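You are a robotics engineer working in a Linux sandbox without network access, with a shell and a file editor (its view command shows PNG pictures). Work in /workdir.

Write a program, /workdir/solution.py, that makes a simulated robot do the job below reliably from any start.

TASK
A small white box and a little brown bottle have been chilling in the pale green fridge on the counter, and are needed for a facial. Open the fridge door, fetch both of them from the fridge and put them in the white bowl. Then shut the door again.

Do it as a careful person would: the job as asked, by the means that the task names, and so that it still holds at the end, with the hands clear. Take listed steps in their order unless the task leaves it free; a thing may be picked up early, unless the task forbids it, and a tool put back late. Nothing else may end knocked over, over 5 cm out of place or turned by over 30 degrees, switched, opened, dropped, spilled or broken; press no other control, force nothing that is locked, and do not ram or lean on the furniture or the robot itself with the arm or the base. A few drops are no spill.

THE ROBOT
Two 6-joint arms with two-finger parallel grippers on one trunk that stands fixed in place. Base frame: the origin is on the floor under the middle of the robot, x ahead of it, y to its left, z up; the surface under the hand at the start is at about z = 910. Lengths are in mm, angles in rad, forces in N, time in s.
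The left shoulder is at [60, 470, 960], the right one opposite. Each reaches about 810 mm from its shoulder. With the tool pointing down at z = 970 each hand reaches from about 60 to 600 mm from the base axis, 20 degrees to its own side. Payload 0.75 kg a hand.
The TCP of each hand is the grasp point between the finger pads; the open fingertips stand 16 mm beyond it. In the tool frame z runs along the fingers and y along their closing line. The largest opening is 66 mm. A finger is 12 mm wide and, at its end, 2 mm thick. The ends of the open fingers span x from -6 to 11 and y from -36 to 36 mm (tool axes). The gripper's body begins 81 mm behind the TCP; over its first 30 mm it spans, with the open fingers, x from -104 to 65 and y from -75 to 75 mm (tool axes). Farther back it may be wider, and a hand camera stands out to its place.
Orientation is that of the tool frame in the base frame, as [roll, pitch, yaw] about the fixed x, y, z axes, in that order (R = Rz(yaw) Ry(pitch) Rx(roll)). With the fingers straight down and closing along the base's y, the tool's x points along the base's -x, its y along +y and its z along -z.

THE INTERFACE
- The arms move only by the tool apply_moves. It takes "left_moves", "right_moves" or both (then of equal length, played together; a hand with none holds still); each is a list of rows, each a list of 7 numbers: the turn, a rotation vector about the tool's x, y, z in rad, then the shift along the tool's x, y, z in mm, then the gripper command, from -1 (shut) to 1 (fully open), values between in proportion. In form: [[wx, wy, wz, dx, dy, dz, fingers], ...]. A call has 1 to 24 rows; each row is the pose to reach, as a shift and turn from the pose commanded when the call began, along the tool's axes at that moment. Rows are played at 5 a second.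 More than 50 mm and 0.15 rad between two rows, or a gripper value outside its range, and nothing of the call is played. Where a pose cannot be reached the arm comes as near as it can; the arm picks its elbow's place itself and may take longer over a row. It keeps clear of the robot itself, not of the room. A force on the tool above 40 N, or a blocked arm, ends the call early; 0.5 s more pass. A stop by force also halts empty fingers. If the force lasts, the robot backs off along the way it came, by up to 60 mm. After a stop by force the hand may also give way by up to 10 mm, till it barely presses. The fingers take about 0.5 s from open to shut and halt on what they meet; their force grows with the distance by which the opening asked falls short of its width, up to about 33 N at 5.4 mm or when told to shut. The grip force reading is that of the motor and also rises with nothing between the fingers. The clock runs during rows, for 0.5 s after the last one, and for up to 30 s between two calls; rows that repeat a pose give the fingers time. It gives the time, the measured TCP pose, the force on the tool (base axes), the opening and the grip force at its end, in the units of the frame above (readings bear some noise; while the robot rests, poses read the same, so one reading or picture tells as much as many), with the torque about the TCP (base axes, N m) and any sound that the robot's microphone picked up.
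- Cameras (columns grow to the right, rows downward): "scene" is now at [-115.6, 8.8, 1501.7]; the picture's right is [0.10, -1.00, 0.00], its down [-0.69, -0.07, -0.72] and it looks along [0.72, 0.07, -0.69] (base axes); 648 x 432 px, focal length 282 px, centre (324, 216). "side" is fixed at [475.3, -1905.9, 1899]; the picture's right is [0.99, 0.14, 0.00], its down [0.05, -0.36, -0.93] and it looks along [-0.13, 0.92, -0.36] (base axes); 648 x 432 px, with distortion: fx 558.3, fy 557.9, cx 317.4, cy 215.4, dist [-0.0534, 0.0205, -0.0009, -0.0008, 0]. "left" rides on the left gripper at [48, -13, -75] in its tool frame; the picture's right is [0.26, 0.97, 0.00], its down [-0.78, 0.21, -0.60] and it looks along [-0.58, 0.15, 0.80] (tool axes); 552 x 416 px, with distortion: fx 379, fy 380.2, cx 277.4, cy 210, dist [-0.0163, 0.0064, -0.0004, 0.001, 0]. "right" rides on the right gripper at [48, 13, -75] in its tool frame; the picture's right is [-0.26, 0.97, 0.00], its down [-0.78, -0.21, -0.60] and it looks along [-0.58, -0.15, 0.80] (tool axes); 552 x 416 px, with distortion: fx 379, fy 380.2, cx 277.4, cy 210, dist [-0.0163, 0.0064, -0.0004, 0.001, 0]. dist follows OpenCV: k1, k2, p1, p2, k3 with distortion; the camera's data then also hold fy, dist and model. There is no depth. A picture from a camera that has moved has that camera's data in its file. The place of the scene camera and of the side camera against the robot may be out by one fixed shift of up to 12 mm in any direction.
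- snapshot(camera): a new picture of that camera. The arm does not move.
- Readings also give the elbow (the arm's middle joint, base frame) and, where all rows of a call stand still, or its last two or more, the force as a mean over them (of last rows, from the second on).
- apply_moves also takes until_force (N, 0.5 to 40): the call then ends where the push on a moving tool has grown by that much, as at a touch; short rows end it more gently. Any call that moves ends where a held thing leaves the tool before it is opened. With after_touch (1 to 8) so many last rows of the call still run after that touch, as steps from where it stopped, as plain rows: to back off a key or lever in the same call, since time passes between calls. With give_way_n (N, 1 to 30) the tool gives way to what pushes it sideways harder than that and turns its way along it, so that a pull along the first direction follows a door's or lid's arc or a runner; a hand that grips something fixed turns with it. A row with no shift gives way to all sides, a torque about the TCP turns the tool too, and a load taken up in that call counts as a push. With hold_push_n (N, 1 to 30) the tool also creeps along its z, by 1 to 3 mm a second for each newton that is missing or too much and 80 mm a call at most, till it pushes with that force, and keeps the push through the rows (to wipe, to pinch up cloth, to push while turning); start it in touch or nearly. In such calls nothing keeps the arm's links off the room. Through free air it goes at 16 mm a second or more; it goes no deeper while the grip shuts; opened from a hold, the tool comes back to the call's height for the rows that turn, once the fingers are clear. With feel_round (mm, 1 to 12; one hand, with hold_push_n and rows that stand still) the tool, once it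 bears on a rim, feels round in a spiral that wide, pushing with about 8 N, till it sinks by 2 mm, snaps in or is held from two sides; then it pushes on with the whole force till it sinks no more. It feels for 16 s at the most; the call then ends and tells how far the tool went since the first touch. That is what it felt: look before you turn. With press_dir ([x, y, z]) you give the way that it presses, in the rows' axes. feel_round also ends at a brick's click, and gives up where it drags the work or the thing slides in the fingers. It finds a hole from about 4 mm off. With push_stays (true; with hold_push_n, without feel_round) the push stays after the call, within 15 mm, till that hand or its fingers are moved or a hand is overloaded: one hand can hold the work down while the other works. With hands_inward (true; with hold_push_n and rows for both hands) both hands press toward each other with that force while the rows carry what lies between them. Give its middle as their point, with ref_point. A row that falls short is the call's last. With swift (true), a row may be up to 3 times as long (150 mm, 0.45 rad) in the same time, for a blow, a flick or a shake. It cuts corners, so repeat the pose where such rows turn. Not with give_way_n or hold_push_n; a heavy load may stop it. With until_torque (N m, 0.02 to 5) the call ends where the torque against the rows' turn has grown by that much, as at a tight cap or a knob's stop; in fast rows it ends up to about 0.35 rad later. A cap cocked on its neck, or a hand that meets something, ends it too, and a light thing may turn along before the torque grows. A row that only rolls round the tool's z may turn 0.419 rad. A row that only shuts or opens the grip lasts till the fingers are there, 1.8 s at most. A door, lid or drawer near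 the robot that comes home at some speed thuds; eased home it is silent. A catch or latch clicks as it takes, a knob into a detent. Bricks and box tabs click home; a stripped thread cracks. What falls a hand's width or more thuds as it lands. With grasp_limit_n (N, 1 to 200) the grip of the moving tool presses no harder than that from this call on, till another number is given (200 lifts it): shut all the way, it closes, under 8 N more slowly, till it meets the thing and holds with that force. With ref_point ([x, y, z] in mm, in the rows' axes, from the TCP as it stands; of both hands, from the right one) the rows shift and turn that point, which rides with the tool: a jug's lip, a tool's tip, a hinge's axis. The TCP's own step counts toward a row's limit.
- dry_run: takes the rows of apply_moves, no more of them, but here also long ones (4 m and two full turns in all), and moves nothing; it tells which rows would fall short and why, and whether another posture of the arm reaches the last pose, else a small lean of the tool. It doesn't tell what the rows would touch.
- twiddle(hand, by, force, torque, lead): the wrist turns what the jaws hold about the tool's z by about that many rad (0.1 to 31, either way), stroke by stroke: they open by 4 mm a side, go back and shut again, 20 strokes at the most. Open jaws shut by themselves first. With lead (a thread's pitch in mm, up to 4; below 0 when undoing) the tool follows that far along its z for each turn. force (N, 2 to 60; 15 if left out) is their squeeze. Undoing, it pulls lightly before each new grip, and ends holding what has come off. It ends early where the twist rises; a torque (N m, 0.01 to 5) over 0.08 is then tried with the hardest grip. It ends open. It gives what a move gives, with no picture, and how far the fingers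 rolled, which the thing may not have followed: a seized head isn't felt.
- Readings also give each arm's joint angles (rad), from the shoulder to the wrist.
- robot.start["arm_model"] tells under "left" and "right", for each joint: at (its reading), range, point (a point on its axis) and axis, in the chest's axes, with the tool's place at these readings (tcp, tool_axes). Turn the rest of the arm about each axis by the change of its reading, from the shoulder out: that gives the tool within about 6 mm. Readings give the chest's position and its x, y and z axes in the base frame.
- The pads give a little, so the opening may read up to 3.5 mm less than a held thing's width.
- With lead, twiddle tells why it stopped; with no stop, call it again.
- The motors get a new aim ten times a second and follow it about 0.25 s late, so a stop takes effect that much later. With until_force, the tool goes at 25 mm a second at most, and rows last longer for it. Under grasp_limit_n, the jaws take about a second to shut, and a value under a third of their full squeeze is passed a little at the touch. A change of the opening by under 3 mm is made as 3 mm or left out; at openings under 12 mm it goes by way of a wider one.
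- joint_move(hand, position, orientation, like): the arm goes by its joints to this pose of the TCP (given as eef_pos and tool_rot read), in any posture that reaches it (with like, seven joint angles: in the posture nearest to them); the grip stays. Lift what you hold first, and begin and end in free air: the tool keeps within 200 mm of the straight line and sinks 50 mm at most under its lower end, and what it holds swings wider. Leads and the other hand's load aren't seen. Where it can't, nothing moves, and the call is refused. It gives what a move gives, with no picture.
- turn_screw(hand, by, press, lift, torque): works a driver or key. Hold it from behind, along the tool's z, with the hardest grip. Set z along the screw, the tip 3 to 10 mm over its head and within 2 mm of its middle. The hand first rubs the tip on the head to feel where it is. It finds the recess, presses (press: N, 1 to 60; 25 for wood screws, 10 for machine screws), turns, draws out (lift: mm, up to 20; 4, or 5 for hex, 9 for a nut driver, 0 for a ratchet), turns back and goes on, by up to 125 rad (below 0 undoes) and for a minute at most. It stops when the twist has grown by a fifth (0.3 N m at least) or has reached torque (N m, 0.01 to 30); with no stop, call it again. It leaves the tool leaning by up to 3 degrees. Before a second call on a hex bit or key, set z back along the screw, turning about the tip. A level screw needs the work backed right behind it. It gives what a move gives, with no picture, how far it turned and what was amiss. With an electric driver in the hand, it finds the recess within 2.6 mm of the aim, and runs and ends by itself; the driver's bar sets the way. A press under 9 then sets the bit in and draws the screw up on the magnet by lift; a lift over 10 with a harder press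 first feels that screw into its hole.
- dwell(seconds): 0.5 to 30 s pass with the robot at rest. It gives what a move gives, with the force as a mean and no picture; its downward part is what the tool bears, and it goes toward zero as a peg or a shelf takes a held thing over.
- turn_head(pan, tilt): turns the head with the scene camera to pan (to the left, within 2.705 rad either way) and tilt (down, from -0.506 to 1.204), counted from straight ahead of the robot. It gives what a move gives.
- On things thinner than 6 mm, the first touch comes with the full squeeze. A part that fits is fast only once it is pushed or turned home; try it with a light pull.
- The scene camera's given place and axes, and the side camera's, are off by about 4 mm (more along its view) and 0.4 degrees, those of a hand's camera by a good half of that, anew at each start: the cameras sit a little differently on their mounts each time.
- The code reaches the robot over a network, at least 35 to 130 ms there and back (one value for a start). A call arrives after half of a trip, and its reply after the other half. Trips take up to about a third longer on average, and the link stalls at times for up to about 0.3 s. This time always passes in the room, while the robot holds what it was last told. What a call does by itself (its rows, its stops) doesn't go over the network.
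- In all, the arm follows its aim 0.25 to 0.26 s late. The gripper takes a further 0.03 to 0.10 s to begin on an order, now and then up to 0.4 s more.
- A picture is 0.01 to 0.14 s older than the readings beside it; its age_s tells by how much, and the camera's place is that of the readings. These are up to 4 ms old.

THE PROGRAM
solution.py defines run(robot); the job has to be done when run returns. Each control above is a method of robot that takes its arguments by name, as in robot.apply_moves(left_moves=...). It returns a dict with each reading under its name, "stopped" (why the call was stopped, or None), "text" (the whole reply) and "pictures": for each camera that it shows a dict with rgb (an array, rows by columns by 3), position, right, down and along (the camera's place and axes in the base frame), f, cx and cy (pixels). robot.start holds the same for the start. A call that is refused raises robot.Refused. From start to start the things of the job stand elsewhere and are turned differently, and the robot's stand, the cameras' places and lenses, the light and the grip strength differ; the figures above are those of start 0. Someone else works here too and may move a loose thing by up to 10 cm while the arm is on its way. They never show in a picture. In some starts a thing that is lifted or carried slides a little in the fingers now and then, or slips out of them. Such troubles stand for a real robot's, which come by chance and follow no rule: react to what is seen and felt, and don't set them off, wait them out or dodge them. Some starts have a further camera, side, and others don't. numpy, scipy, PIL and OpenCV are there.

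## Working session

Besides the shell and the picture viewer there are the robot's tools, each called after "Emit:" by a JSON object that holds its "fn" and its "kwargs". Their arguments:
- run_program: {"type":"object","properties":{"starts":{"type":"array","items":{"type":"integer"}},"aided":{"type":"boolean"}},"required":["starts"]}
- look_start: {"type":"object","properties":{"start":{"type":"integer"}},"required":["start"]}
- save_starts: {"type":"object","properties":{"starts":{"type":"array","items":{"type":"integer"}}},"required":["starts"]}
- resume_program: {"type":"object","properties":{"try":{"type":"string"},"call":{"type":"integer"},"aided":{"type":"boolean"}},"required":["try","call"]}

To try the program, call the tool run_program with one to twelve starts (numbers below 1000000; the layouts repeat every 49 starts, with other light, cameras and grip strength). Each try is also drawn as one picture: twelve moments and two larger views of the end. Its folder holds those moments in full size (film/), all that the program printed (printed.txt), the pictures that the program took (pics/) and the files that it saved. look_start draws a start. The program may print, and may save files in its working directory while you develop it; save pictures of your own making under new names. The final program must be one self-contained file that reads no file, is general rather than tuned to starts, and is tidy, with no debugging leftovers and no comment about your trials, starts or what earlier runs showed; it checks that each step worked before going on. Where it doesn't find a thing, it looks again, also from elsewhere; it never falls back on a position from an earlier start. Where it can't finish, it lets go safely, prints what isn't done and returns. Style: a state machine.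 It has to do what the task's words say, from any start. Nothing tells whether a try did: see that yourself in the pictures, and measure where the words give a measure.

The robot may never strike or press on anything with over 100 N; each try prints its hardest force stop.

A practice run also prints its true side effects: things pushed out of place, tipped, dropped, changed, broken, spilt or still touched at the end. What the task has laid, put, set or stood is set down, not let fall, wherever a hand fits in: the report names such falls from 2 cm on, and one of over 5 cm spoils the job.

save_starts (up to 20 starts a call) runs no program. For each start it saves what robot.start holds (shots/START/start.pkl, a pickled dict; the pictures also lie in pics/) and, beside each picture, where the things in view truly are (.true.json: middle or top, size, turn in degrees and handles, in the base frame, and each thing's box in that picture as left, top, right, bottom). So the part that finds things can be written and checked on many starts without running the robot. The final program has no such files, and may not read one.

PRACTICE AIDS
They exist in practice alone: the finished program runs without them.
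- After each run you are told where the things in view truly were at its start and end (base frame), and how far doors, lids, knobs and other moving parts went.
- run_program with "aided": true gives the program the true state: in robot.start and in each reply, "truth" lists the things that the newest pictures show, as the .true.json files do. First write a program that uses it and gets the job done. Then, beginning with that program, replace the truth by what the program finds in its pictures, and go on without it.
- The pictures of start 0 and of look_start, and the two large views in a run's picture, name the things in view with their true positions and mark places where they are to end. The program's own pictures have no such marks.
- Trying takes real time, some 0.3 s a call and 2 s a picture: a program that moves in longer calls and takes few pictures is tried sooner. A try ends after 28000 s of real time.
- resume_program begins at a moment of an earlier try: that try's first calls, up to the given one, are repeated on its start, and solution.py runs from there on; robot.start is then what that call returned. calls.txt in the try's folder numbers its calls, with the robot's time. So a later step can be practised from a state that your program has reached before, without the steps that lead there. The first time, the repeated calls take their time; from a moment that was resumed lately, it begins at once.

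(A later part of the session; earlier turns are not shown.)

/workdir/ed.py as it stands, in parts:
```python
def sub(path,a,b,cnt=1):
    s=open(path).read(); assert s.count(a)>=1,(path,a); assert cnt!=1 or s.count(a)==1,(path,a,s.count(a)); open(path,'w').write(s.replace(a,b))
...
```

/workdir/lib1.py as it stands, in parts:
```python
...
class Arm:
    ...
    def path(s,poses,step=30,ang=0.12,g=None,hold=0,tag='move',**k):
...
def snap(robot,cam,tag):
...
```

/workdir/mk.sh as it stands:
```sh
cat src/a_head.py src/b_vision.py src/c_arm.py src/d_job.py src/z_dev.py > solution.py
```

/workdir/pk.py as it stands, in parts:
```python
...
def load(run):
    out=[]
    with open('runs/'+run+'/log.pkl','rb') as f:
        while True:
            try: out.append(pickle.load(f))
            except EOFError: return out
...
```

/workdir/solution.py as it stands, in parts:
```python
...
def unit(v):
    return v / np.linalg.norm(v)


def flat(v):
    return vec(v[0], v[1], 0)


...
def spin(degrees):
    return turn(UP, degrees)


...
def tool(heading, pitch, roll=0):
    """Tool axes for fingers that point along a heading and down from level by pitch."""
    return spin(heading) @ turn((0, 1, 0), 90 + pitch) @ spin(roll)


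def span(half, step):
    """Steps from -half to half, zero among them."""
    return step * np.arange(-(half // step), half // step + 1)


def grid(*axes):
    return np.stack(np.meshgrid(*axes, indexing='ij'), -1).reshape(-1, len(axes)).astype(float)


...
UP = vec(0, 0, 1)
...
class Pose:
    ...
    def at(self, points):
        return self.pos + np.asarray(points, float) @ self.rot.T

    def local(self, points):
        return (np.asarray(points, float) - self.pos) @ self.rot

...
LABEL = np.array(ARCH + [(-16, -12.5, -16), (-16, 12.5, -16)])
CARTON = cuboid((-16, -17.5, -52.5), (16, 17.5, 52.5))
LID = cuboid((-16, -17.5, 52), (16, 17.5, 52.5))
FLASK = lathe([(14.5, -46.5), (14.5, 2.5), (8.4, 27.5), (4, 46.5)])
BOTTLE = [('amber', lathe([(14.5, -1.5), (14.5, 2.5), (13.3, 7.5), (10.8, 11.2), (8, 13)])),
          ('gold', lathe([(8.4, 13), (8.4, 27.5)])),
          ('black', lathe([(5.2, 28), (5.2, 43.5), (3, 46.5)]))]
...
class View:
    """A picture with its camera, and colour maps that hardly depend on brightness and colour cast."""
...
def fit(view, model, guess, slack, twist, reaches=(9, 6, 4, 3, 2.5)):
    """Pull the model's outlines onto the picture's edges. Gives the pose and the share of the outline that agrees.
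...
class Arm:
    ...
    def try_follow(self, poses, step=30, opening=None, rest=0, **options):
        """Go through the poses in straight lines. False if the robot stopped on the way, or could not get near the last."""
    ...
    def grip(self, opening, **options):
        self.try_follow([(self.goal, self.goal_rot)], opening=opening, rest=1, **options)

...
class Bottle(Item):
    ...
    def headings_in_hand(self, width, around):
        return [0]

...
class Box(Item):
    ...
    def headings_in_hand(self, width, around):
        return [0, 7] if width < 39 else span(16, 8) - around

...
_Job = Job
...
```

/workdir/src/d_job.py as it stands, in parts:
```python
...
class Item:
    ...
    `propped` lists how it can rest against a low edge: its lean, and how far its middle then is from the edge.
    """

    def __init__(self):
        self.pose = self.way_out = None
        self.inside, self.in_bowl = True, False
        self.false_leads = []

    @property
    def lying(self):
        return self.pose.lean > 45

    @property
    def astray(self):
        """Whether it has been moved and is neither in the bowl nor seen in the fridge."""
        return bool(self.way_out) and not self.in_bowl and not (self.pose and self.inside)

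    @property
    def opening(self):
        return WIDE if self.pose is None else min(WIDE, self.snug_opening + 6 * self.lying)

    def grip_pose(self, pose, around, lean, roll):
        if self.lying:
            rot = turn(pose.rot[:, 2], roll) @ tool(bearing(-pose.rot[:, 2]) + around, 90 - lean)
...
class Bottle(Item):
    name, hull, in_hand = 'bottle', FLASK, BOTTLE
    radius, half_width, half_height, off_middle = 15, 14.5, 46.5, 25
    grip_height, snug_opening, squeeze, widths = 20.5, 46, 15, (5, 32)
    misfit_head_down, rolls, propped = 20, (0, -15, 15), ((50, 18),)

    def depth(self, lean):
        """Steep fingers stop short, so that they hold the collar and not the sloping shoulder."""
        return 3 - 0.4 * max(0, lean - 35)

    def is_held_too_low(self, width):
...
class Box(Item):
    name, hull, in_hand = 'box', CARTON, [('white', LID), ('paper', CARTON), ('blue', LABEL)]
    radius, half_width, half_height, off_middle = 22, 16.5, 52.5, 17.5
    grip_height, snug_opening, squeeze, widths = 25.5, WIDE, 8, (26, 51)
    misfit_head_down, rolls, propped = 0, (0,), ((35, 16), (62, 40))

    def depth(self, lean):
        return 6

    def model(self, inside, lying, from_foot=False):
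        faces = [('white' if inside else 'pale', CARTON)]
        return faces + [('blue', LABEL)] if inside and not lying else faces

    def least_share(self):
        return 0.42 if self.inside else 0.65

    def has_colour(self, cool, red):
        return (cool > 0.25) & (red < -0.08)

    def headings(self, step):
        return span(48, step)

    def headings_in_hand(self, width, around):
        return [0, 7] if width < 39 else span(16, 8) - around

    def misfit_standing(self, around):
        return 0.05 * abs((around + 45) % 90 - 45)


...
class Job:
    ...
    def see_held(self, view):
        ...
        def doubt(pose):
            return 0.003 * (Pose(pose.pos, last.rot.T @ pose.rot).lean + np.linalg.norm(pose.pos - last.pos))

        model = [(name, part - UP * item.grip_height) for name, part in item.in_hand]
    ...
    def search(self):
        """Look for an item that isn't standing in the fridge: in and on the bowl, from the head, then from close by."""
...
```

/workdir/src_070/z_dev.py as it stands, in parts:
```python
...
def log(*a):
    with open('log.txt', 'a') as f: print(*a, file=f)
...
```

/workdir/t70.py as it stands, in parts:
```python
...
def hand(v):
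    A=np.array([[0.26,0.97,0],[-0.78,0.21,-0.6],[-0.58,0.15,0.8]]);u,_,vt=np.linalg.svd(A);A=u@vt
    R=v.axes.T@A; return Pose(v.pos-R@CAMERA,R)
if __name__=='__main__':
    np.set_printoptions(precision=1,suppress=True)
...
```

```bash
cd /workdir && for r in 052_start2 052_start27 052_start5 069_start3222 072_start3239 074_start3239 054_start405; do echo "## $r"; grep -nE "   plan |   held |   rest |== place|INJECT|!!" runs/$r/log.txt | cut -c1-170; grep -E "place SNAP left|^[0-9]+ place.* SNAP left" runs/$r/log.txt | grep -v see_in | cut -c1-260; done; cat t74.py | head -40
```

```text
## 052_start2
110:   plan bottle merit 6.5 -15.0 30.0 0.0 room 7 stretch 546
128:!! lift: the bottle slipped out of the fingers
160:   plan bottle merit 7.7 0.0 45.0 0.0 room 16 stretch 544
179:!! lift: the bottle slipped out of the fingers
211:   plan bottle merit 6.2 -10.0 45.0 0.0 room 16 stretch 539
231:== place
240:   held [-1.7  0.   5.4] [-1.   0.7  1.1] q0.52
242:   rest (np.float64(5.7), np.float64(41.5), array([20.3, -0. , 79.3]), 1)
247:   held [0.2 0.7 4.5] [-0.5 -3.4 -1.1] q0.44
249:   rest (np.float64(5.3), np.float64(46.0), array([20. ,  1.3, 78. ]), 4)
271:   plan box merit 9.9 -20.0 20.0 0.0 room 13 stretch 572
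287:   INJECT drop box 2 0.5
293:!! lift: the box slipped out of the fingers
324:   plan box merit 6.7 160.0 45.0 0.0 room 18 stretch 543
344:!! lift: the box slipped out of the fingers
375:   plan box merit 9.7 0.0 45.0 0.0 room 18 stretch 519
394:== place
403:   held [3.2 0.1 5.9] [-0.6  1.3 -0.7] q0.54
404:   rest (np.float64(5.5), np.float64(41.5), array([-22.2,   2.4,  95.6]), 2)
409:   held [ 3.7 -0.1  4.7] [-0.4 -1.1  0.1] q0.59
410:   rest (np.float64(5.7), np.float64(43.0), array([-22.2,   1.6,  94.3]), 2)
145 place.look SNAP left door [316, -185, 1070] 96.8 | bowl [403, 282, 938] -23.0 | fridge [620, -50, 1065] -90.0 | bottle [290, 281, 1032] 156.0 2| box [500, -70, 1010] 90.0 |
148 place.look SNAP left door [316, -185, 1070] 96.8 | bowl [403, 282, 938] -23.0 | fridge [620, -50, 1065] -90.0 | bottle [420, 283, 1045] 156.0 3| box [500, -70, 1010] 90.0 |
244 place.look SNAP left door [316, -185, 1070] 96.8 | bowl [403, 282, 938] -23.0 | fridge [620, -50, 1065] -90.0 | bottle [428, 282, 961] 157.0 | box [293, 277, 1077] -94.0 5|
247 place.look SNAP left door [316, -185, 1070] 96.8 | bowl [403, 282, 938] -23.0 | fridge [620, -50, 1065] -90.0 | bottle [428, 282, 961] 157.0 | box [378, 277, 1087] -94.0 3|
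## 052_start27
109:   plan bottle merit 7.6 -15.0 30.0 0.0 room 8 stretch 517
127:== place
133:   held [ 2.1 -7.1 -6. ] [-0.6  5.7 -1.6] q0.53
135:   rest (np.float64(4.3), np.float64(35.5), array([ 27.5, -13.8,  69.8]), 8)
140:   held [-5.2 -5.   3.2] [ 0.2 -1.5 -3.8] q0.43
142:   rest (np.float64(5.6), np.float64(35.5), array([ 21.3, -10.8,  80. ]), 2)
165:   plan box merit 14.8 -10.0 20.0 0.0 room 17 stretch 574
182:   INJECT drop box 3 0.2
188:!! lift: the box slipped out of the fingers
219:   plan box merit 9.7 -180.0 45.0 0.0 room 18 stretch 545
240:== place
249:   held [-20.5  -4.4  -7.2] [11.2 13.4  7.5] q0.40
250:   rest (np.float64(3.2), np.float64(35.5), array([  0.5, -14.4, 108.6]), 14)
255:   held [ 7.8 -2.6 15.2] [  4.3 -29.   -0.2] q0.59
256:   rest (np.float64(4.7), np.float64(77.5), array([-29.2,  -2.1, 106.7]), 7)
261:   held [-19.5  -1.4 -16.7] [ 6.3 -1.5  1.3] q0.37
262:   rest (np.float64(4.7), np.float64(49.0), array([-12.3,  -0.9,  90.3]), 7)
267:   held [ 2.1 -2.4  9.8] [ 5.4 -7.6  0.7] q0.48
268:   rest (np.float64(4.5), np.float64(56.5), array([-24.8,  -2.6, 100.9]), 7)
81 place.look SNAP left door [316, -176, 1070] 93.3 | bowl [376, 226, 938] 61.0 | fridge [620, -50, 1065] -90.0 | bottle [283, 257, 1048] 98.0 4| box [500, -70, 1010] 90.0 |
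84 place.look SNAP left door [316, -176, 1070] 93.3 | bowl [376, 226, 938] 61.0 | fridge [620, -50, 1065] -90.0 | bottle [393, 236, 1042] 98.0 8| box [500, -70, 1010] 90.0 |
153 place.look SNAP left door [316, -176, 1070] 93.3 | bowl [376, 226, 938] 60.0 | fridge [620, -50, 1065] -90.0 | bottle [386, 233, 961] 94.0 | box [299, 263, 1073] -101.0 11|
156 place.look SNAP left door [316, -176, 1070] 93.3 | bowl [376, 226, 938] 60.0 | fridge [620, -50, 1065] -90.0 | bottle [386, 233, 961] 94.0 | box [393, 226, 1095] -101.0 19|
159 place.look SNAP left door [316, -176, 1070] 93.3 | bowl [376, 226, 938] 60.0 | fridge [620, -50, 1065] -90.0 | bottle [386, 233, 961] 94.0 | box [342, 255, 1082] -101.0 25|
162 place.look SNAP left door [316, -176, 1070] 93.3 | bowl [376, 226, 938] 60.0 | fridge [620, -50, 1065] -90.0 | bottle [386, 233, 961] 94.0 | box [379, 243, 1066] -101.0 8|
## 052_start5
108:   plan bottle merit 6.4 -15.0 32.5 0.0 room 7 stretch 537
128:== place
131:!! place: the bottle slipped out of the fingers
161:   plan bottle merit 7.7 0.0 45.0 0.0 room 16 stretch 316
180:== place
189:   held [1.1 0.  8. ] [0.6 4.3 1.2] q0.51
191:   rest (np.float64(5.4), np.float64(43.0), array([15.5, -5.5, 79.2]), 3)
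196:   held [ 2.7 -0.4  7.4] [ 1.4 -0.1 -0.6] q0.47
198:   rest (np.float64(5.7), np.float64(47.5), array([15.3, -5.2, 77.8]), 2)
220:   plan box merit 11.9 -15.0 20.0 0.0 room 16 stretch 572
237:   INJECT drop box 2 0.95
243:!! lift: the box slipped out of the fingers
274:   plan box merit 9.0 175.0 45.0 0.0 room 18 stretch 544
285:!! pick: the box isn't where it seemed to be
316:   plan box merit 10.0 -180.0 22.5 0.0 room 18 stretch 529
335:== place
344:   held [-1.7 -0.1  6.7] [ 0.7 -1.1  0.8] q0.70
345:   rest (np.float64(5.3), np.float64(23.5), array([-21.7,   3.3,  98.2]), 4)
350:   held [-1.4 -0.5  6.5] [ 0.6 -0.5  0.6] q0.59
351:   rest (np.float64(5.3), np.float64(23.5), array([-21.3,   2.9,  97.8]), 3)
115 place.look SNAP left door [315, -177, 1070] 93.9 | bowl [414, 183, 938] 96.0 | fridge [619, -50, 1065] -90.0 | bottle [316, 218, 1031] 141.0 2| box [499, -69, 1010] 90.0 |
118 place.look SNAP left door [315, -177, 1070] 93.9 | bowl [414, 183, 938] 96.0 | fridge [619, -50, 1065] -90.0 | bottle [430, 189, 1041] 141.0 2| box [499, -69, 1010] 90.0 |
208 place.look SNAP left door [315, -177, 1070] 94.0 | bowl [414, 183, 938] 96.0 | fridge [619, -50, 1065] -90.0 | bottle [435, 185, 961] 141.0 | box [314, 216, 1070] -107.0 4|
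211 place.look SNAP left door [315, -177, 1070] 94.0 | bowl [414, 183, 938] 96.0 | fridge [619, -50, 1065] -90.0 | bottle [435, 185, 961] 141.0 | box [389, 194, 1083] -107.0 4|
## 069_start3222
27:   plan bottle merit -12.8 170.0 45.0 0.0 room 17 stretch 524
46:== place
55:   held [25.3  6.2 11.2] [-3.3 19.4  9.2] q0.21
56:   rest (np.float64(2.2), np.float64(22.0), array([21.9, -3.9, 75.4]), 19)
61:   held [14.6 -2.1 -5.2] [-2.5  0.4 -2.3] q0.14
62:   rest (np.float64(2.1), np.float64(22.0), array([21.9, -3.9, 75.4]), 19)
84:   plan box merit 11.8 -25.0 22.5 0.0 room 14 stretch 571
102:!! lift: the box slipped out of the fingers
133:   plan box merit -25.4 30.0 55.0 0.0 room 2 stretch 413
153:!! lift: the box slipped out of the fingers
179:   plan box merit 8.1 -5.0 22.5 0.0 room 18 stretch 492
197:== place
206:   held [-6.4  3.8 -5.2] [-0.8 -3.3 -2.7] q0.37
207:   rest (np.float64(5.6), np.float64(20.5), array([ 5.3, 27. , 93.4]), 2)
212:   held [ 2.5 -1.   6.2] [  4.6 -11.3   2.8] q0.42
213:   rest (np.float64(5.1), np.float64(31.0), array([-7.4, 27.4, 98.6]), 5)
31 place.look SNAP left door [316, -184, 1070] 96.7 | bowl [350, 259, 938] -55.0 | bottle [265, 276, 1048] 26.0 175| box [500, -70, 1010] 90.0 | fridge [620, -50, 1065] -90.0 |
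34 place.look SNAP left door [316, -184, 1070] 96.7 | bowl [350, 259, 938] -55.0 | bottle [339, 262, 1058] 26.0 160| box [500, -70, 1010] 90.0 | fridge [620, -50, 1065] -90.0 |
122 place.look SNAP left door [316, -184, 1070] 96.7 | bowl [329, 249, 938] -25.0 | bottle [324, 251, 931] -69.0 86| box [281, 258, 1083] -11.0 1| fridge [620, -50, 1065] -90.0 |
125 place.look SNAP left door [316, -184, 1070] 96.7 | bowl [329, 249, 938] -25.0 | bottle [324, 251, 931] -69.0 86| box [327, 274, 1088] -11.0 2| fridge [620, -50, 1065] -90.0 |
## 072_start3239
42:   plan box merit 5.2 10.0 70.0 0.0 room 15 stretch 522
63:== place
72:   held [  0.2   1.7 -10.5] [-4.4  3.1 -3.5] q0.53
73:   rest (np.float64(5.9), np.float64(67.0), array([-11.9,   7. ,  75.7]), 1)
78:   held [ 6.8 -1.1 -9.8] [-4.6  2.   3.1] q0.38
79:   rest (np.float64(4.8), np.float64(68.5), array([-19.6,   3. ,  75. ]), 6)
41 place.look SNAP left door [316, -179, 1070] 94.8 | bowl [414, 184, 938] 96.0 | fridge [620, -50, 1065] -90.0 | bottle [437, 181, 961] 89.0 | box [306, 220, 1091] -23.0 2|
44 place.look SNAP left door [316, -179, 1070] 94.8 | bowl [414, 184, 938] 96.0 | fridge [620, -50, 1065] -90.0 | bottle [437, 181, 961] 89.0 | box [391, 203, 1088] -22.0 1|
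## 074_start3239
28:   plan box merit 9.8 0.0 25.0 0.0 room 18 stretch 381
47:== place
55:   held [-1.8  2.   7.3] [  0.3 -24.1   0.4] q0.55
56:   rest (np.float64(5.3), np.float64(49.0), array([-20.5,   5.1,  92.8]), 3)
61:   held [-1.9 -0.1  8.3] [  3.5 -23.9   3.3] q0.47
62:   rest (np.float64(4.8), np.float64(49.0), array([-21.9,   1.4,  93.9]), 6)
34 place.look SNAP left door [316, -179, 1070] 94.8 | bottle [440, 180, 960] 80.0 | bowl [417, 186, 938] 87.0 | box [305, 218, 1070] -17.0 5| fridge [620, -50, 1065] -90.0 |
37 place.look SNAP left door [316, -179, 1070] 94.8 | bottle [440, 180, 960] 80.0 | bowl [417, 186, 938] 87.0 | box [380, 201, 1089] -16.0 19| fridge [620, -50, 1065] -90.0 |
## 054_start405
108:   plan bottle merit 6.8 -15.0 32.5 0.0 room 7 stretch 537
127:== place
133:   held [ 2.2  1.1 -7.2] [ 0.4  2.1 -1.4] q0.53
135:   rest (np.float64(5.4), np.float64(34.0), array([28. , -6.4, 69. ]), 3)
140:   held [ 2.5  1.9 -5. ] [-0.1  3.7 -0.6] q0.48
142:   rest (np.float64(5.3), np.float64(32.5), array([26.3, -5.6, 70.2]), 4)
165:   plan box merit 11.6 -15.0 20.0 0.0 room 16 stretch 574
183:== place
189:   held [ 0.8  2.2 -9.9] [ 5.7 -1.7 -4.3] q0.64
190:   rest (np.float64(5.8), np.float64(23.5), array([-6.4,  4.7, 89.2]), 1)
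195:   held [-3.2  1.6 15.2] [  5.3 -30.5  -2.4] q0.55
196:   rest (np.float64(5.7), np.float64(53.5), array([-21.9,   5.5, 107.5]), 2)
82 place.look SNAP left door [316, -184, 1070] 96.1 | bowl [349, 223, 938] 117.0 | fridge [620, -50, 1065] -90.0 | bottle [279, 240, 1045] 92.0 3| box [500, -70, 1010] 90.0 |
85 place.look SNAP left door [316, -184, 1070] 96.1 | bowl [349, 223, 938] 117.0 | fridge [620, -50, 1065] -90.0 | bottle [362, 221, 1043] 92.0 4| box [500, -70, 1010] 90.0 |
115 place.look SNAP left door [316, -184, 1070] 96.1 | bowl [349, 223, 938] 117.0 | fridge [620, -50, 1065] -90.0 | bottle [366, 217, 961] 86.0 | box [275, 239, 1087] 78.0 3|
118 place.look SNAP left door [316, -184, 1070] 96.1 | bowl [349, 223, 938] 117.0 | fridge [620, -50, 1065] -90.0 | bottle [366, 217, 961] 86.0 | box [330, 232, 1091] 78.0 1|
import numpy as np
from solution import *
from t70 import pic,hand
np.set_printoptions(precision=1,suppress=True)
run='071_start3239'
for n in ('139_left','145_left','148_left','150_left'):
    v=View(pic(run,n));h=hand(v);v.hide_fingers(h.pos,h.rot,66)
    for lean in (90,70,55,40):
        rot=spin(62)@turn((0,1,0),lean)
        g=Pose(vec(345,104,935)+rot[:,2]*25,rot)
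        p,q=find_near(v,[('pale',CARTON)],g,45,[spin(a) for a in (0,-12,12)],10)
        print(n,lean,p.pos,'lean %.0f head %.0f q%.2f'%(p.lean,bearing(p.rot[:,2]),q))
j=Job.__new__(Job) 
import solution as S
j=S._Job.__new__(S._Job); j.items=[Bottle(),Box()]; j.tries=Counter()
v=View(pic(run,'137_scene'))
j.fridge=Pose(vec(620,-50,910)); j.angle=95; j.bowl=Pose(vec(414,184,910)); S.log=print
j.see_bowl(v); j.see_cabinet(v)
v.hide_unchanged(View(pic(run,'109_scene')))
for hide in (0,1):
    w=v.copy()
    if hide: w.hide(j.bowl.at(BOWL[0][1]),1)
    for lean in (90,70,55,40):
        z=52.5*np.cos(np.radians(lean))+16.5*np.sin(np.radians(lean))
        spots=j.bowl.pos+grid(span(140,4),span(140,4),[z]); spots=spots[w.shows(spots)]
        p,s=search(w,[('pale',CARTON)],spots,[spin(a)@turn((0,1,0),lean) for a in range(0,360,15)],1.5,3)
        q=fit(w,[('pale',CARTON)],p,(6,6,4),(4,4,6),(2.25,1.5,1.5))[1]
        print(hide,lean,p.pos-j.bowl.pos,bearing(p.rot[:,2]),'s%.2f q%.2f'%(s,q))
```

```bash
cd /workdir && python3 - <<'E'
import glob,re
rows=[]
for f in sorted(glob.glob('runs/0[3-7]*_start*/log.txt')):
    it=None;snap=None;k=0
    for l in open(f):
        if l.startswith('   plan '): it=l.split()[1];pl=l.strip();k=0
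        if 'place.look SNAP left' in l: snap=l
        if l.startswith('   held') and it=='box' and snap:
            m=re.search(r'box \[[^\]]*\] \S+ (\d*)\|',snap)
            a=re.findall(r'\[([^\]]*)\]',l)
            e=[float(x) for x in a[1].split()]
            tilt=int(m.group(1) or 0) if m else None
            k+=1
            if abs(e[1])>10 or (tilt or 0)>10: print(f[5:-8],k,l.strip(),'true tilt',tilt,'|',pl[5:45])
E
```

```text
030_start124 1 held [-13.1  -1.4  -1.2] [ -3.6 -16.1  -5.5] q0.62 true tilt 17 | box merit 15.4 -10 22.5 room 16 stretch 
030_start124 2 held [-12.5   0.1  -0.8] [ -3.3 -16.5  -6.8] q0.62 true tilt 1 | box merit 15.4 -10 22.5 room 16 stretch 
031_start108 3 held [19.3 -1.6 -0.2] [54.3 -7.3 -1.3] q0.51 true tilt 19 | box merit -20.4 -50 10.0 room 2 stretch 
031_start108 4 held [19.6 -1.7 -0.1] [54.5 -7.3 -1.6] q0.56 true tilt 19 | box merit -20.4 -50 10.0 room 2 stretch 
031_start108 5 held [19.2 -1.7  0.1] [54.4 -7.3 -1.5] q0.52 true tilt 19 | box merit -20.4 -50 10.0 room 2 stretch 
031_start108 1 held [12.7  0.5 24.2] [ -5.7 -55.9  -5.3] q0.47 true tilt 1 | box merit -22.8 -50 7.5 room 4 stretch 6
032_start138 2 held [-1.6  1.6 -5.9] [  3.1 -13.    0.8] q0.66 true tilt 1 | box merit 15.3 -10 20.0 room 17 stretch 
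032_start146 1 held [-15.3   0.8   1.4] [-1.9 -9.9 -1.3] q0.73 true tilt 12 | box merit 15.6 -5 20.0 room 17 stretch 5
034_start161 1 held [-14.9  -2.6  -6.3] [ 14.4 -11.    5.2] q0.38 true tilt 9 | box merit 8.2 -30 20.0 room 10 stretch 5
034_start161 2 held [-19.6   1.7  -1.5] [ 17.  -13.6  -1.1] q0.48 true tilt 3 | box merit 8.2 -30 20.0 room 10 stretch 5
035_start13 1 held [-6.9  0.2 22.2] [  1.6 -13.6   2.3] q0.50 true tilt 15 | box merit -7.5 30 35.0 room 9 stretch 45
035_start13 3 held [-6.9 -1.3 22.4] [  1.9 -14.3   2.4] q0.48 true tilt 5 | box merit -7.5 30 35.0 room 9 stretch 45
035_start23 1 held [-8.3 -0.7 10.9] [  5.2 -36.8   0.5] q0.66 true tilt 9 | box merit 9.8 -20 20.0 room 12 stretch 5
035_start23 2 held [-5.2  1.7 -5.8] [ 4.  -5.4 -1.9] q0.54 true tilt 30 | box merit 9.8 -20 20.0 room 12 stretch 5
035_start25 1 held [-2.3 -0.3 14.9] [  2.3 -19.4   1.9] q0.64 true tilt 164 | box merit 10.0 -180 22.5 room 18 stretch
035_start25 2 held [-5.4  0.1 11.4] [  2.9 -23.7   2. ] q0.46 true tilt 174 | box merit 10.0 -180 22.5 room 18 stretch
035_start29 1 held [ 8.5  1.5 32.3] [ -1.1 -55.3   1.4] q0.69 true tilt 49 | box merit 10.0 0 22.5 room 18 stretch 51
035_start29 2 held [ 8.   1.4 31.9] [ -1.6 -63.    1.2] q0.46 true tilt 6 | box merit 10.0 0 22.5 room 18 stretch 51
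035_start36 1 held [-2.2 -1.9 21. ] [ -1.2 -31.1  -2.8] q0.67 true tilt 166 | box merit 10.0 -180 22.5 room 18 stretch
035_start36 2 held [-8.7 -1.  -2.7] [ -6.3 -34.1  -4.1] q0.43 true tilt 158 | box merit 10.0 -180 22.5 room 18 stretch
035_start36 3 held [-9.  -3.6 -1.8] [ -4.3 -45.3   4.9] q0.42 true tilt 155 | box merit 10.0 -180 22.5 room 18 stretch
035_start9 1 held [5.5 1.8 8.9] [ -0.1  -7.6 -11.2] q0.47 true tilt 176 | box merit 9.7 -180 45.0 room 18 stretch 
035_start9 2 held [ 3.1 -0.1  6.6] [-0.5  0.2 -4. ] q0.46 true tilt 174 | box merit 9.7 -180 45.0 room 18 stretch 
036_start23 1 held [ -2.7  -0.4 -10.2] [  3.9 -13.4  -1. ] q0.66 true tilt 12 | box merit 9.8 -20 20.0 room 12 stretch 5
036_start23 2 held [-2.1  1.4 -8.3] [  2.9 -10.3  -1.9] q0.73 true tilt 3 | box merit 9.8 -20 20.0 room 12 stretch 5
043_start325 1 held [-16.4   1.1  12.9] [-1.6 -8.6 -4.8] q0.43 true tilt 16 | box merit 11.9 -15.0 20.0 0.0 room 17 st
043_start325 2 held [-11.3   1.4  17.6] [ -0.6 -23.3  -2.6] q0.41 true tilt 8 | box merit 11.9 -15.0 20.0 0.0 room 17 st
044_start15 1 held [16.5 -1.2 11.5] [  2.9 -47.4   6.2] q0.52 true tilt 175 | box merit 0.8 10.0 12.5 0.0 room 18 stre
044_start8 1 held [-1.2 -0.7  7.6] [-0.8 -2.4  1.1] q0.74 true tilt 177 | box merit 10.0 -180.0 22.5 0.0 room 18 s
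044_start8 2 held [-0.8 -0.2  6. ] [-1.3 -1.   0.7] q0.65 true tilt 179 | box merit 10.0 -180.0 22.5 0.0 room 18 s
047_start3 1 held [-14.3  -0.1  -7.1] [  1.  -19.5  -2.9] q0.64 true tilt 22 | box merit 11.3 -15.0 17.5 0.0 room 17 st
052_start27 1 held [-20.5  -4.4  -7.2] [11.2 13.4  7.5] q0.40 true tilt 11 | box merit 9.7 -180.0 45.0 0.0 room 18 st
052_start27 2 held [ 7.8 -2.6 15.2] [  4.3 -29.   -0.2] q0.59 true tilt 19 | box merit 9.7 -180.0 45.0 0.0 room 18 st
052_start27 3 held [-19.5  -1.4 -16.7] [ 6.3 -1.5  1.3] q0.37 true tilt 25 | box merit 9.7 -180.0 45.0 0.0 room 18 st
054_start405 2 held [-3.2  1.6 15.2] [  5.3 -30.5  -2.4] q0.55 true tilt 1 | box merit 11.6 -15.0 20.0 0.0 room 16 st
059_start1289 1 held [-16.2   0.1  -2.4] [  6.8 -14.1  -1.6] q0.85 true tilt 13 | box merit 8.7 -25.0 20.0 0.0 room 10 str
059_start1289 2 held [-15.    0.9  -1.5] [  7.2 -14.1  -1.5] q0.78 true tilt 2 | box merit 8.7 -25.0 20.0 0.0 room 10 str
062_start3 1 held [-15.6  -1.1  -3.7] [  6.2 -16.    0.7] q0.62 true tilt None | box merit 13.8 -20.0 22.5 0.0 room 17 st
062_start3 2 held [-14.7  -0.1  -1.8] [  6.4 -15.7   0. ] q0.74 true tilt None | box merit 13.8 -20.0 22.5 0.0 room 17 st
069_start3222 2 held [ 2.5 -1.   6.2] [  4.6 -11.3   2.8] q0.42 true tilt 2 | box merit 8.1 -5.0 22.5 0.0 room 18 stre
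074_start3239 1 held [-1.8  2.   7.3] [  0.3 -24.1   0.4] q0.55 true tilt 5 | box merit 9.8 0.0 25.0 0.0 room 18 stret
074_start3239 2 held [-1.9 -0.1  8.3] [  3.5 -23.9   3.3] q0.47 true tilt 19 | box merit 9.8 0.0 25.0 0.0 room 18 stret
```

```bash
cd /workdir && python3 - <<'E'
import pickle
f=open('runs/074_start3239/log.pkl','rb')
while True:
    try: tag,cam,d=pickle.load(f)
    except EOFError: break
    if d['n']==34: print(tag,d['TR']['box']); print(d.keys())
E
ls runs/074_start3239/pics | head -40; ls -la held.pkl; grep -l held.pkl *.py
```

```text
place.look {'name': 'eye gel box', 'centre': [305.0, 218.0, 1070.0], 'size': [36.0, 32.0, 105.0], 'yaw': -17.0, 'tilt': 5, 'foot_top_z': [1016.0, 1125.0]}
dict_keys(['stopped', 'text', 'taken', 'truth', 'pictures', 'arms', 'TR', 'n'])
192_scene.json
192_scene.png
193_left.json
193_left.png
197_scene.json
197_scene.png
199_scene.json
199_scene.png
200_left.json
200_left.png
207_left.json
207_left.png
211_left.json
211_left.png
213_left.json
213_left.png
223_scene.json
223_scene.png
224_left.json
224_left.png
226_scene.json
226_scene.png
227_left.json
227_left.png
234_scene.json
234_scene.png
235_left.json
235_left.png
239_scene.json
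239_scene.png
-rw-r--r-- 1 agent agent 244246471 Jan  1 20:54 held.pkl
t61.py
t62.py
t63.py
t64.py
t68.py
```

```bash
cd /workdir && nproc && sh mk.sh && cat > t76.py <<'E'
import glob,re,pickle,sys,os
os.environ['OMP_NUM_THREADS']='1'
import numpy as np, cv2
cv2.setNumThreads(1)
import solution as S
from solution import *
from multiprocessing import Pool
MODELS={'A':[('white', LID), ('paper', CARTON), ('blue', LABEL)],'C':[('white', LID), ('paper', CARTON)],'D':[('white', LID), ('paper', CARTON),('pale',CARTON)]}
def one(f):
    it=None;want={}
    rep=0
    for l in open(f):
        if l.startswith('   plan '):
            w=l.split(); it=w[1]; around,lean=float(w[4]),float(w[5]); k=0
            if it=='box': rep+=1
        if 'place.look SNAP left' in l: snap=l
        if l.startswith('   held') and it=='box':
            k+=1
            if k<=2: want[int(snap.split()[0])]=(around,lean,k,rep,l.strip())
    out=[]
    if not want: return out
    fp=open(f[:-3]+'pkl','rb')
    while True:
        try: tag,cam,d=pickle.load(fp)
        except Exception: break
        if d['n'] not in want or 'box' not in d['TR'] or not d.get('truth'): continue
        if not any(x['name']=='eye gel box' for x in d['truth']): continue
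        around,lean,k,rep,line=want[d['n']]
        view=View(d['pictures']['left']); pos,rot,width,_=d['arms']['left']
        item=Box(); hand=Pose(pos,rot)
        held=Pose(-UP*6,tool(0,lean,180).T); last=Pose(hand.at(held.pos),rot@held.rot)
        res={}
        for name,m in MODELS.items():
            model=[(n,p-UP*item.grip_height) for n,p in m]
            turns=[rot@tool(0,lean+a,180).T@spin(b) for a in sorted(span(70,7),key=abs) if -25<lean+a<95 for b in item.headings_in_hand(width,around)]
            spots=hand.at(grid(np.arange(-18,28,3),span(3,3),np.arange(-18,28,3)))
            fits=[]
            for r in turns:
                rough,sc=search(view,model,spots,[r],9,18)
                p,q=fit(view,model,rough,(4,)*3,(4,4,4),(14.4,10.8,9,4,3,2.5))
                fits.append((q,sc,Pose(p.pos,last.rot.T@p.rot).lean,np.linalg.norm(p.pos-last.pos),p.lean,*hand.local(p.pos)))
            res[name]=np.array(fits)
        t=d['TR']['box'].get('tilt',0) or 0
        out.append((f[5:-8],d['n'],k,rep,min(t,180-t),last.lean,res))
    return out
if __name__=='__main__':
    fs=sorted(glob.glob('runs/03[5-9]_start*/log.txt')+glob.glob('runs/0[4-7]*_start*/log.txt'))
    with Pool(os.cpu_count()) as p: r=sum(p.map(one,fs,1),[])
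    pickle.dump(r,open('heldfits.pkl','wb')); print(len(r))
E
time timeout 570 python3 t76.py
```

```text
2
162
real	5m24.949s
user	10m33.752s
sys	0m2.948s
```

```bash
cd /workdir && cat > t77.py <<'E'
import pickle,numpy as np
R=pickle.load(open('heldfits.pkl','rb'))
print(len(R), 'repicked', sum(r[3]>1 for r in R))
for name in 'ACD':
  for a,b,ws in ((.003,.003,0),(.005,.003,0),(.003,.006,0),(.005,.005,0),(.007,.003,0),(.003,.003,.5),(.003,.003,1),(.005,.005,1),(.005,.005,.5),(.003,.003,2)):
    errs=[];bad=[]
    for run,n,k,rep,t,prior,res in R:
        F=res[name]
        i=np.argmax(F[:,0]+ws*F[:,1]-a*F[:,2]-b*F[:,3])
        lean=F[i,4] if F[i,0]>=0.38 else prior
        e=abs(lean-t); errs.append(e)
        if e>12: bad.append('%s/%d(%d:%d)'%(run.replace('start',''),k,t,lean))
    print(name,a,b,ws,'mean %.1f'%np.mean(errs),len(bad),' '.join(bad))
E
python3 t77.py
```

```text
162 repicked 30
A 0.003 0.003 0 mean 2.3 5 035_13/2(4:16) 035_29/1(49:36) 035_29/2(6:33) 043_325/1(16:1) 074_3239/1(5:23)
A 0.005 0.003 0 mean 2.2 4 035_13/2(4:16) 035_29/1(49:36) 035_29/2(6:33) 043_325/1(16:1)
A 0.003 0.006 0 mean 2.3 5 035_13/2(4:16) 035_29/1(49:36) 035_29/2(6:33) 043_325/1(16:1) 074_3239/1(5:23)
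A 0.005 0.005 0 mean 2.4 4 035_13/2(4:16) 035_29/1(49:1) 035_29/2(6:33) 043_325/1(16:1)
A 0.007 0.003 0 mean 2.4 5 035_13/2(4:16) 035_29/1(49:1) 035_29/2(6:33) 035_36/2(22:34) 043_325/1(16:1)
A 0.003 0.003 0.5 mean 2.7 7 035_13/2(4:16) 035_29/1(49:36) 035_29/2(6:33) 035_36/2(22:2) 043_325/1(16:1) 069_3222/1(1:24) 074_3239/1(5:23)
A 0.003 0.003 1 mean 2.8 8 035_13/2(4:16) 035_29/1(49:36) 035_29/2(6:33) 035_36/2(22:2) 043_325/1(16:29) 069_3222/1(1:24) 069_3222/2(2:28) 074_3239/1(5:23)
A 0.005 0.005 1 mean 2.6 6 035_13/2(4:16) 035_29/1(49:1) 035_29/2(6:33) 035_36/2(22:2) 043_325/1(16:1) 074_3239/1(5:23)
A 0.005 0.005 0.5 mean 2.5 5 035_13/2(4:16) 035_29/1(49:1) 035_29/2(6:33) 043_325/1(16:1) 074_3239/1(5:23)
A 0.003 0.003 2 mean 2.7 8 035_13/2(4:16) 035_29/1(49:36) 035_29/2(6:33) 035_36/2(22:2) 043_325/1(16:29) 069_3222/1(1:24) 069_3222/2(2:28) 074_3239/1(5:23)
C 0.003 0.003 0 mean 3.5 10 035_15/1(6:22) 035_29/1(49:1) 035_29/2(6:44) 043_325/2(8:24) 044_45/2(2:14) 059_1289/2(2:16) 059_436/2(0:16) 059_44/1(1:21) 069_3222/1(1:24) 074_3239/1(5:23)
C 0.005 0.003 0 mean 3.0 5 035_29/1(49:1) 035_29/2(6:44) 044_45/2(2:14) 059_1289/2(2:16) 059_44/1(1:21)
C 0.003 0.006 0 mean 3.4 8 035_29/1(49:1) 035_29/2(6:44) 043_325/2(8:24) 044_45/2(2:14) 059_1289/2(2:16) 059_436/2(0:16) 059_44/1(1:21) 074_3239/1(5:23)
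C 0.005 0.005 0 mean 3.1 7 035_29/1(49:1) 035_29/2(6:44) 043_325/2(8:24) 044_45/2(2:14) 059_1289/2(2:16) 059_436/2(0:16) 059_44/1(1:21)
C 0.007 0.003 0 mean 2.8 4 035_29/1(49:1) 035_29/2(6:44) 044_45/2(2:14) 059_1289/2(2:16)
C 0.003 0.003 0.5 mean 3.9 13 035_29/1(49:1) 035_29/2(6:44) 035_9/1(4:23) 043_325/2(8:24) 044_45/2(2:14) 052_2/1(5:19) 059_1289/2(2:16) 059_1450/2(2:21) 059_436/2(0:16) 059_44/1(1:21) 069_3222/1(1:24) 074_3239/1(5:23) 074_3239/2(19:3)
C 0.003 0.003 1 mean 4.3 17 035_29/1(49:1) 035_29/2(6:44) 035_36/2(22:4) 035_9/1(4:23) 043_325/1(16:29) 043_325/2(8:24) 043_378/2(1:21) 044_45/2(2:14) 046_41/2(0:24) 052_2/1(5:19) 059_1450/2(2:21) 059_436/2(0:16) 059_44/1(1:21) 069_3222/1(1:24) 069_3222/2(2:28) 074_3239/1(5:23) 074_3239/2(19:3)
C 0.005 0.005 1 mean 3.6 10 035_29/1(49:1) 035_29/2(6:44) 043_325/1(16:29) 044_45/2(2:14) 059_1450/2(2:21) 059_436/2(0:16) 059_44/1(1:21) 069_3222/1(1:24) 074_3239/1(5:23) 074_3239/2(19:3)
C 0.005 0.005 0.5 mean 3.3 8 035_29/1(49:1) 035_29/2(6:44) 043_325/2(8:24) 044_45/2(2:14) 059_1289/2(2:16) 059_436/2(0:16) 059_44/1(1:21) 074_3239/1(5:23)
C 0.003 0.003 2 mean 5.6 24 035_13/2(4:16) 035_29/1(49:1) 035_29/2(6:44) 035_36/2(22:4) 035_9/1(4:23) 043_325/1(16:29) 043_378/2(1:21) 043_394/2(2:16) 044_45/2(2:14) 045_15/2(1:13) 046_41/2(0:24) 052_2/1(5:19) 054_405/2(1:30) 055_108/1(2:28) 055_108/2(1:24) 055_405/2(2:35) 058_1450/2(3:20) 059_1450/2(2:21) 059_436/2(0:16) 059_44/1(1:26) 069_3222/1(1:24) 069_3222/2(2:28) 074_3239/1(5:23) 074_3239/2(19:3)
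D 0.003 0.003 0 mean 2.7 2 035_29/2(6:51) 043_325/2(8:24)
D 0.005 0.003 0 mean 2.5 1 035_29/2(6:51)
D 0.003 0.006 0 mean 2.7 3 035_29/2(6:51) 043_325/1(16:1) 043_325/2(8:24)
D 0.005 0.005 0 mean 2.5 1 035_29/2(6:51)
D 0.007 0.003 0 mean 2.7 2 035_29/1(49:4) 035_29/2(6:51)
D 0.003 0.003 0.5 mean 3.1 6 035_29/2(6:51) 043_325/2(8:24) 044_216/1(2:15) 054_405/2(1:25) 069_3222/2(2:23) 074_3239/1(5:23)
D 0.003 0.003 1 mean 3.7 10 035_29/2(6:51) 043_325/1(16:29) 044_216/1(2:15) 054_405/2(1:25) 055_405/2(2:25) 059_1450/2(2:16) 068_3222/2(2:16) 069_3222/1(1:24) 069_3222/2(2:23) 074_3239/1(5:23)
D 0.005 0.005 1 mean 3.0 4 035_29/2(6:51) 044_216/1(2:15) 069_3222/2(2:23) 074_3239/1(5:18)
D 0.005 0.005 0.5 mean 2.6 2 035_29/2(6:51) 044_216/1(2:15)
D 0.003 0.003 2 mean 4.4 16 035_13/2(4:16) 035_29/2(6:18) 043_325/1(16:29) 043_394/2(2:15) 044_216/1(2:15) 054_405/2(1:25) 055_108/1(2:29) 055_108/2(1:24) 055_351/2(0:12) 055_405/2(2:25) 058_1450/2(3:19) 059_1450/2(2:16) 068_3222/2(2:16) 069_3222/1(1:24) 069_3222/2(2:23) 074_3239/1(5:23)
```

```bash
cd /workdir && cat > /tmp/e.py <<'E'
import sys
sys.path.insert(0,'/workdir')
from ed import *
sub(D,"""    name, hull, in_hand = 'bottle', FLASK, BOTTLE
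""","""    name, hull, in_hand, steadiness = 'bottle', FLASK, BOTTLE, 0.003
""")
sub(D,"""    name, hull, in_hand = 'box', CARTON, [('white', LID), ('paper', CARTON), ('blue', LABEL)]
""","""    name, hull, steadiness = 'box', CARTON, 0.005
""")
sub(D,"""    def depth(self, lean):
        return 6
""","""    @property
    def in_hand(self):
        \"\"\"Once it has fallen, its label may face any way.\"\"\"
        return [('white', LID), ('paper', CARTON), ('blue', LABEL) if self.inside and not self.lying else ('pale', CARTON)]

    def depth(self, lean):
        return 6
""")
sub(D,"""            return 0.003 * (Pose(pose.pos, last.rot.T @ pose.rot).lean + np.linalg.norm(pose.pos - last.pos))
""","""            return item.steadiness * Pose(pose.pos, last.rot.T @ pose.rot).lean + 0.003 * np.linalg.norm(pose.pos - last.pos)
""")
E
cat ed.py; python3 /tmp/e.py && sh mk.sh && grep -n "steadiness" src/d_job.py
cat > /tmp/drop.py <<'E'

class Job(Job):
    def carry(self, poses, step):
        seed = int(abs(self.robot.start['left_eef_pos'][0] * 10 + self.robot.start['right_eef_pos'][1] * 10))
        name, (k, frac) = SCEN[seed % len(SCEN)]
        for pose in poses:
            self.cnt = getattr(self, 'cnt', Counter()); self.cnt[self.item.name] += 1
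            if self.item.name == name and self.cnt[name] == k:
                arm = self.left
                log('   INJECT drop', name, k, frac)
                mid = arm.goal + (pose[0] - arm.goal) * frac
                arm.try_follow([(mid, arm.goal_rot)], step=step)
                arm.try_follow([(mid + unit(pose[0] - mid + 1e-3) * 30, arm.goal_rot)], step=step, opening=arm.width + 8)
                arm.try_follow([(arm.goal + UP * 25 - flat(arm.goal_rot[:, 2]) * 25, arm.goal_rot)]); arm.grip(0)
            _Job.carry(self, [pose], step)
SCEN = [(n, w) for n in ('box', 'bottle') for w in ((2, 0.5), (2, 0.95), (3, 0.2), (3, 0.45))]
E
cat /tmp/drop.py >> solution.py; ls -d runs/052_*; for r in runs/052_*; do echo $r $(grep INJECT $r/log.txt) "|" $(tail -1 $r/printed.txt); done
```

```text
def sub(path,a,b,cnt=1):
    s=open(path).read(); assert s.count(a)>=1,(path,a); assert cnt!=1 or s.count(a)==1,(path,a,s.count(a)); open(path,'w').write(s.replace(a,b))
def between(path,a,b,new):
    s=open(path).read(); i=s.index(a); j=s.index(b,i) if b else len(s); open(path,'w').write(s[:i]+new+s[j:])
A='src/a_head.py';B='src/b_vision.py';C='src/c_arm.py';D='src/d_job.py'
88:    name, hull, in_hand, steadiness = 'bottle', FLASK, BOTTLE, 0.003
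121:    name, hull, steadiness = 'box', CARTON, 0.005
661:            return item.steadiness * Pose(pose.pos, last.rot.T @ pose.rot).lean + 0.003 * np.linalg.norm(pose.pos - last.pos)
runs/052_start17
runs/052_start2
runs/052_start24
runs/052_start27
runs/052_start33
runs/052_start40
runs/052_start5
runs/052_start9
runs/052_start17 INJECT drop bottle 3 0.2 | Both are in the bowl and the door is shut.
runs/052_start2 INJECT drop box 2 0.5 | Both are in the bowl and the door is shut.
runs/052_start24 INJECT drop box 3 0.2 | Both are in the bowl and the door is shut.
runs/052_start27 INJECT drop box 3 0.2 | Both are in the bowl and the door is shut.
runs/052_start33 INJECT drop bottle 3 0.2 | Both are in the bowl and the door is shut.
runs/052_start40 INJECT drop bottle 2 0.95 | Both are in the bowl and the door is shut.
runs/052_start5 INJECT drop box 2 0.95 | Both are in the bowl and the door is shut.
runs/052_start9 INJECT drop bottle 3 0.45 | Both are in the bowl and the door is shut.
```

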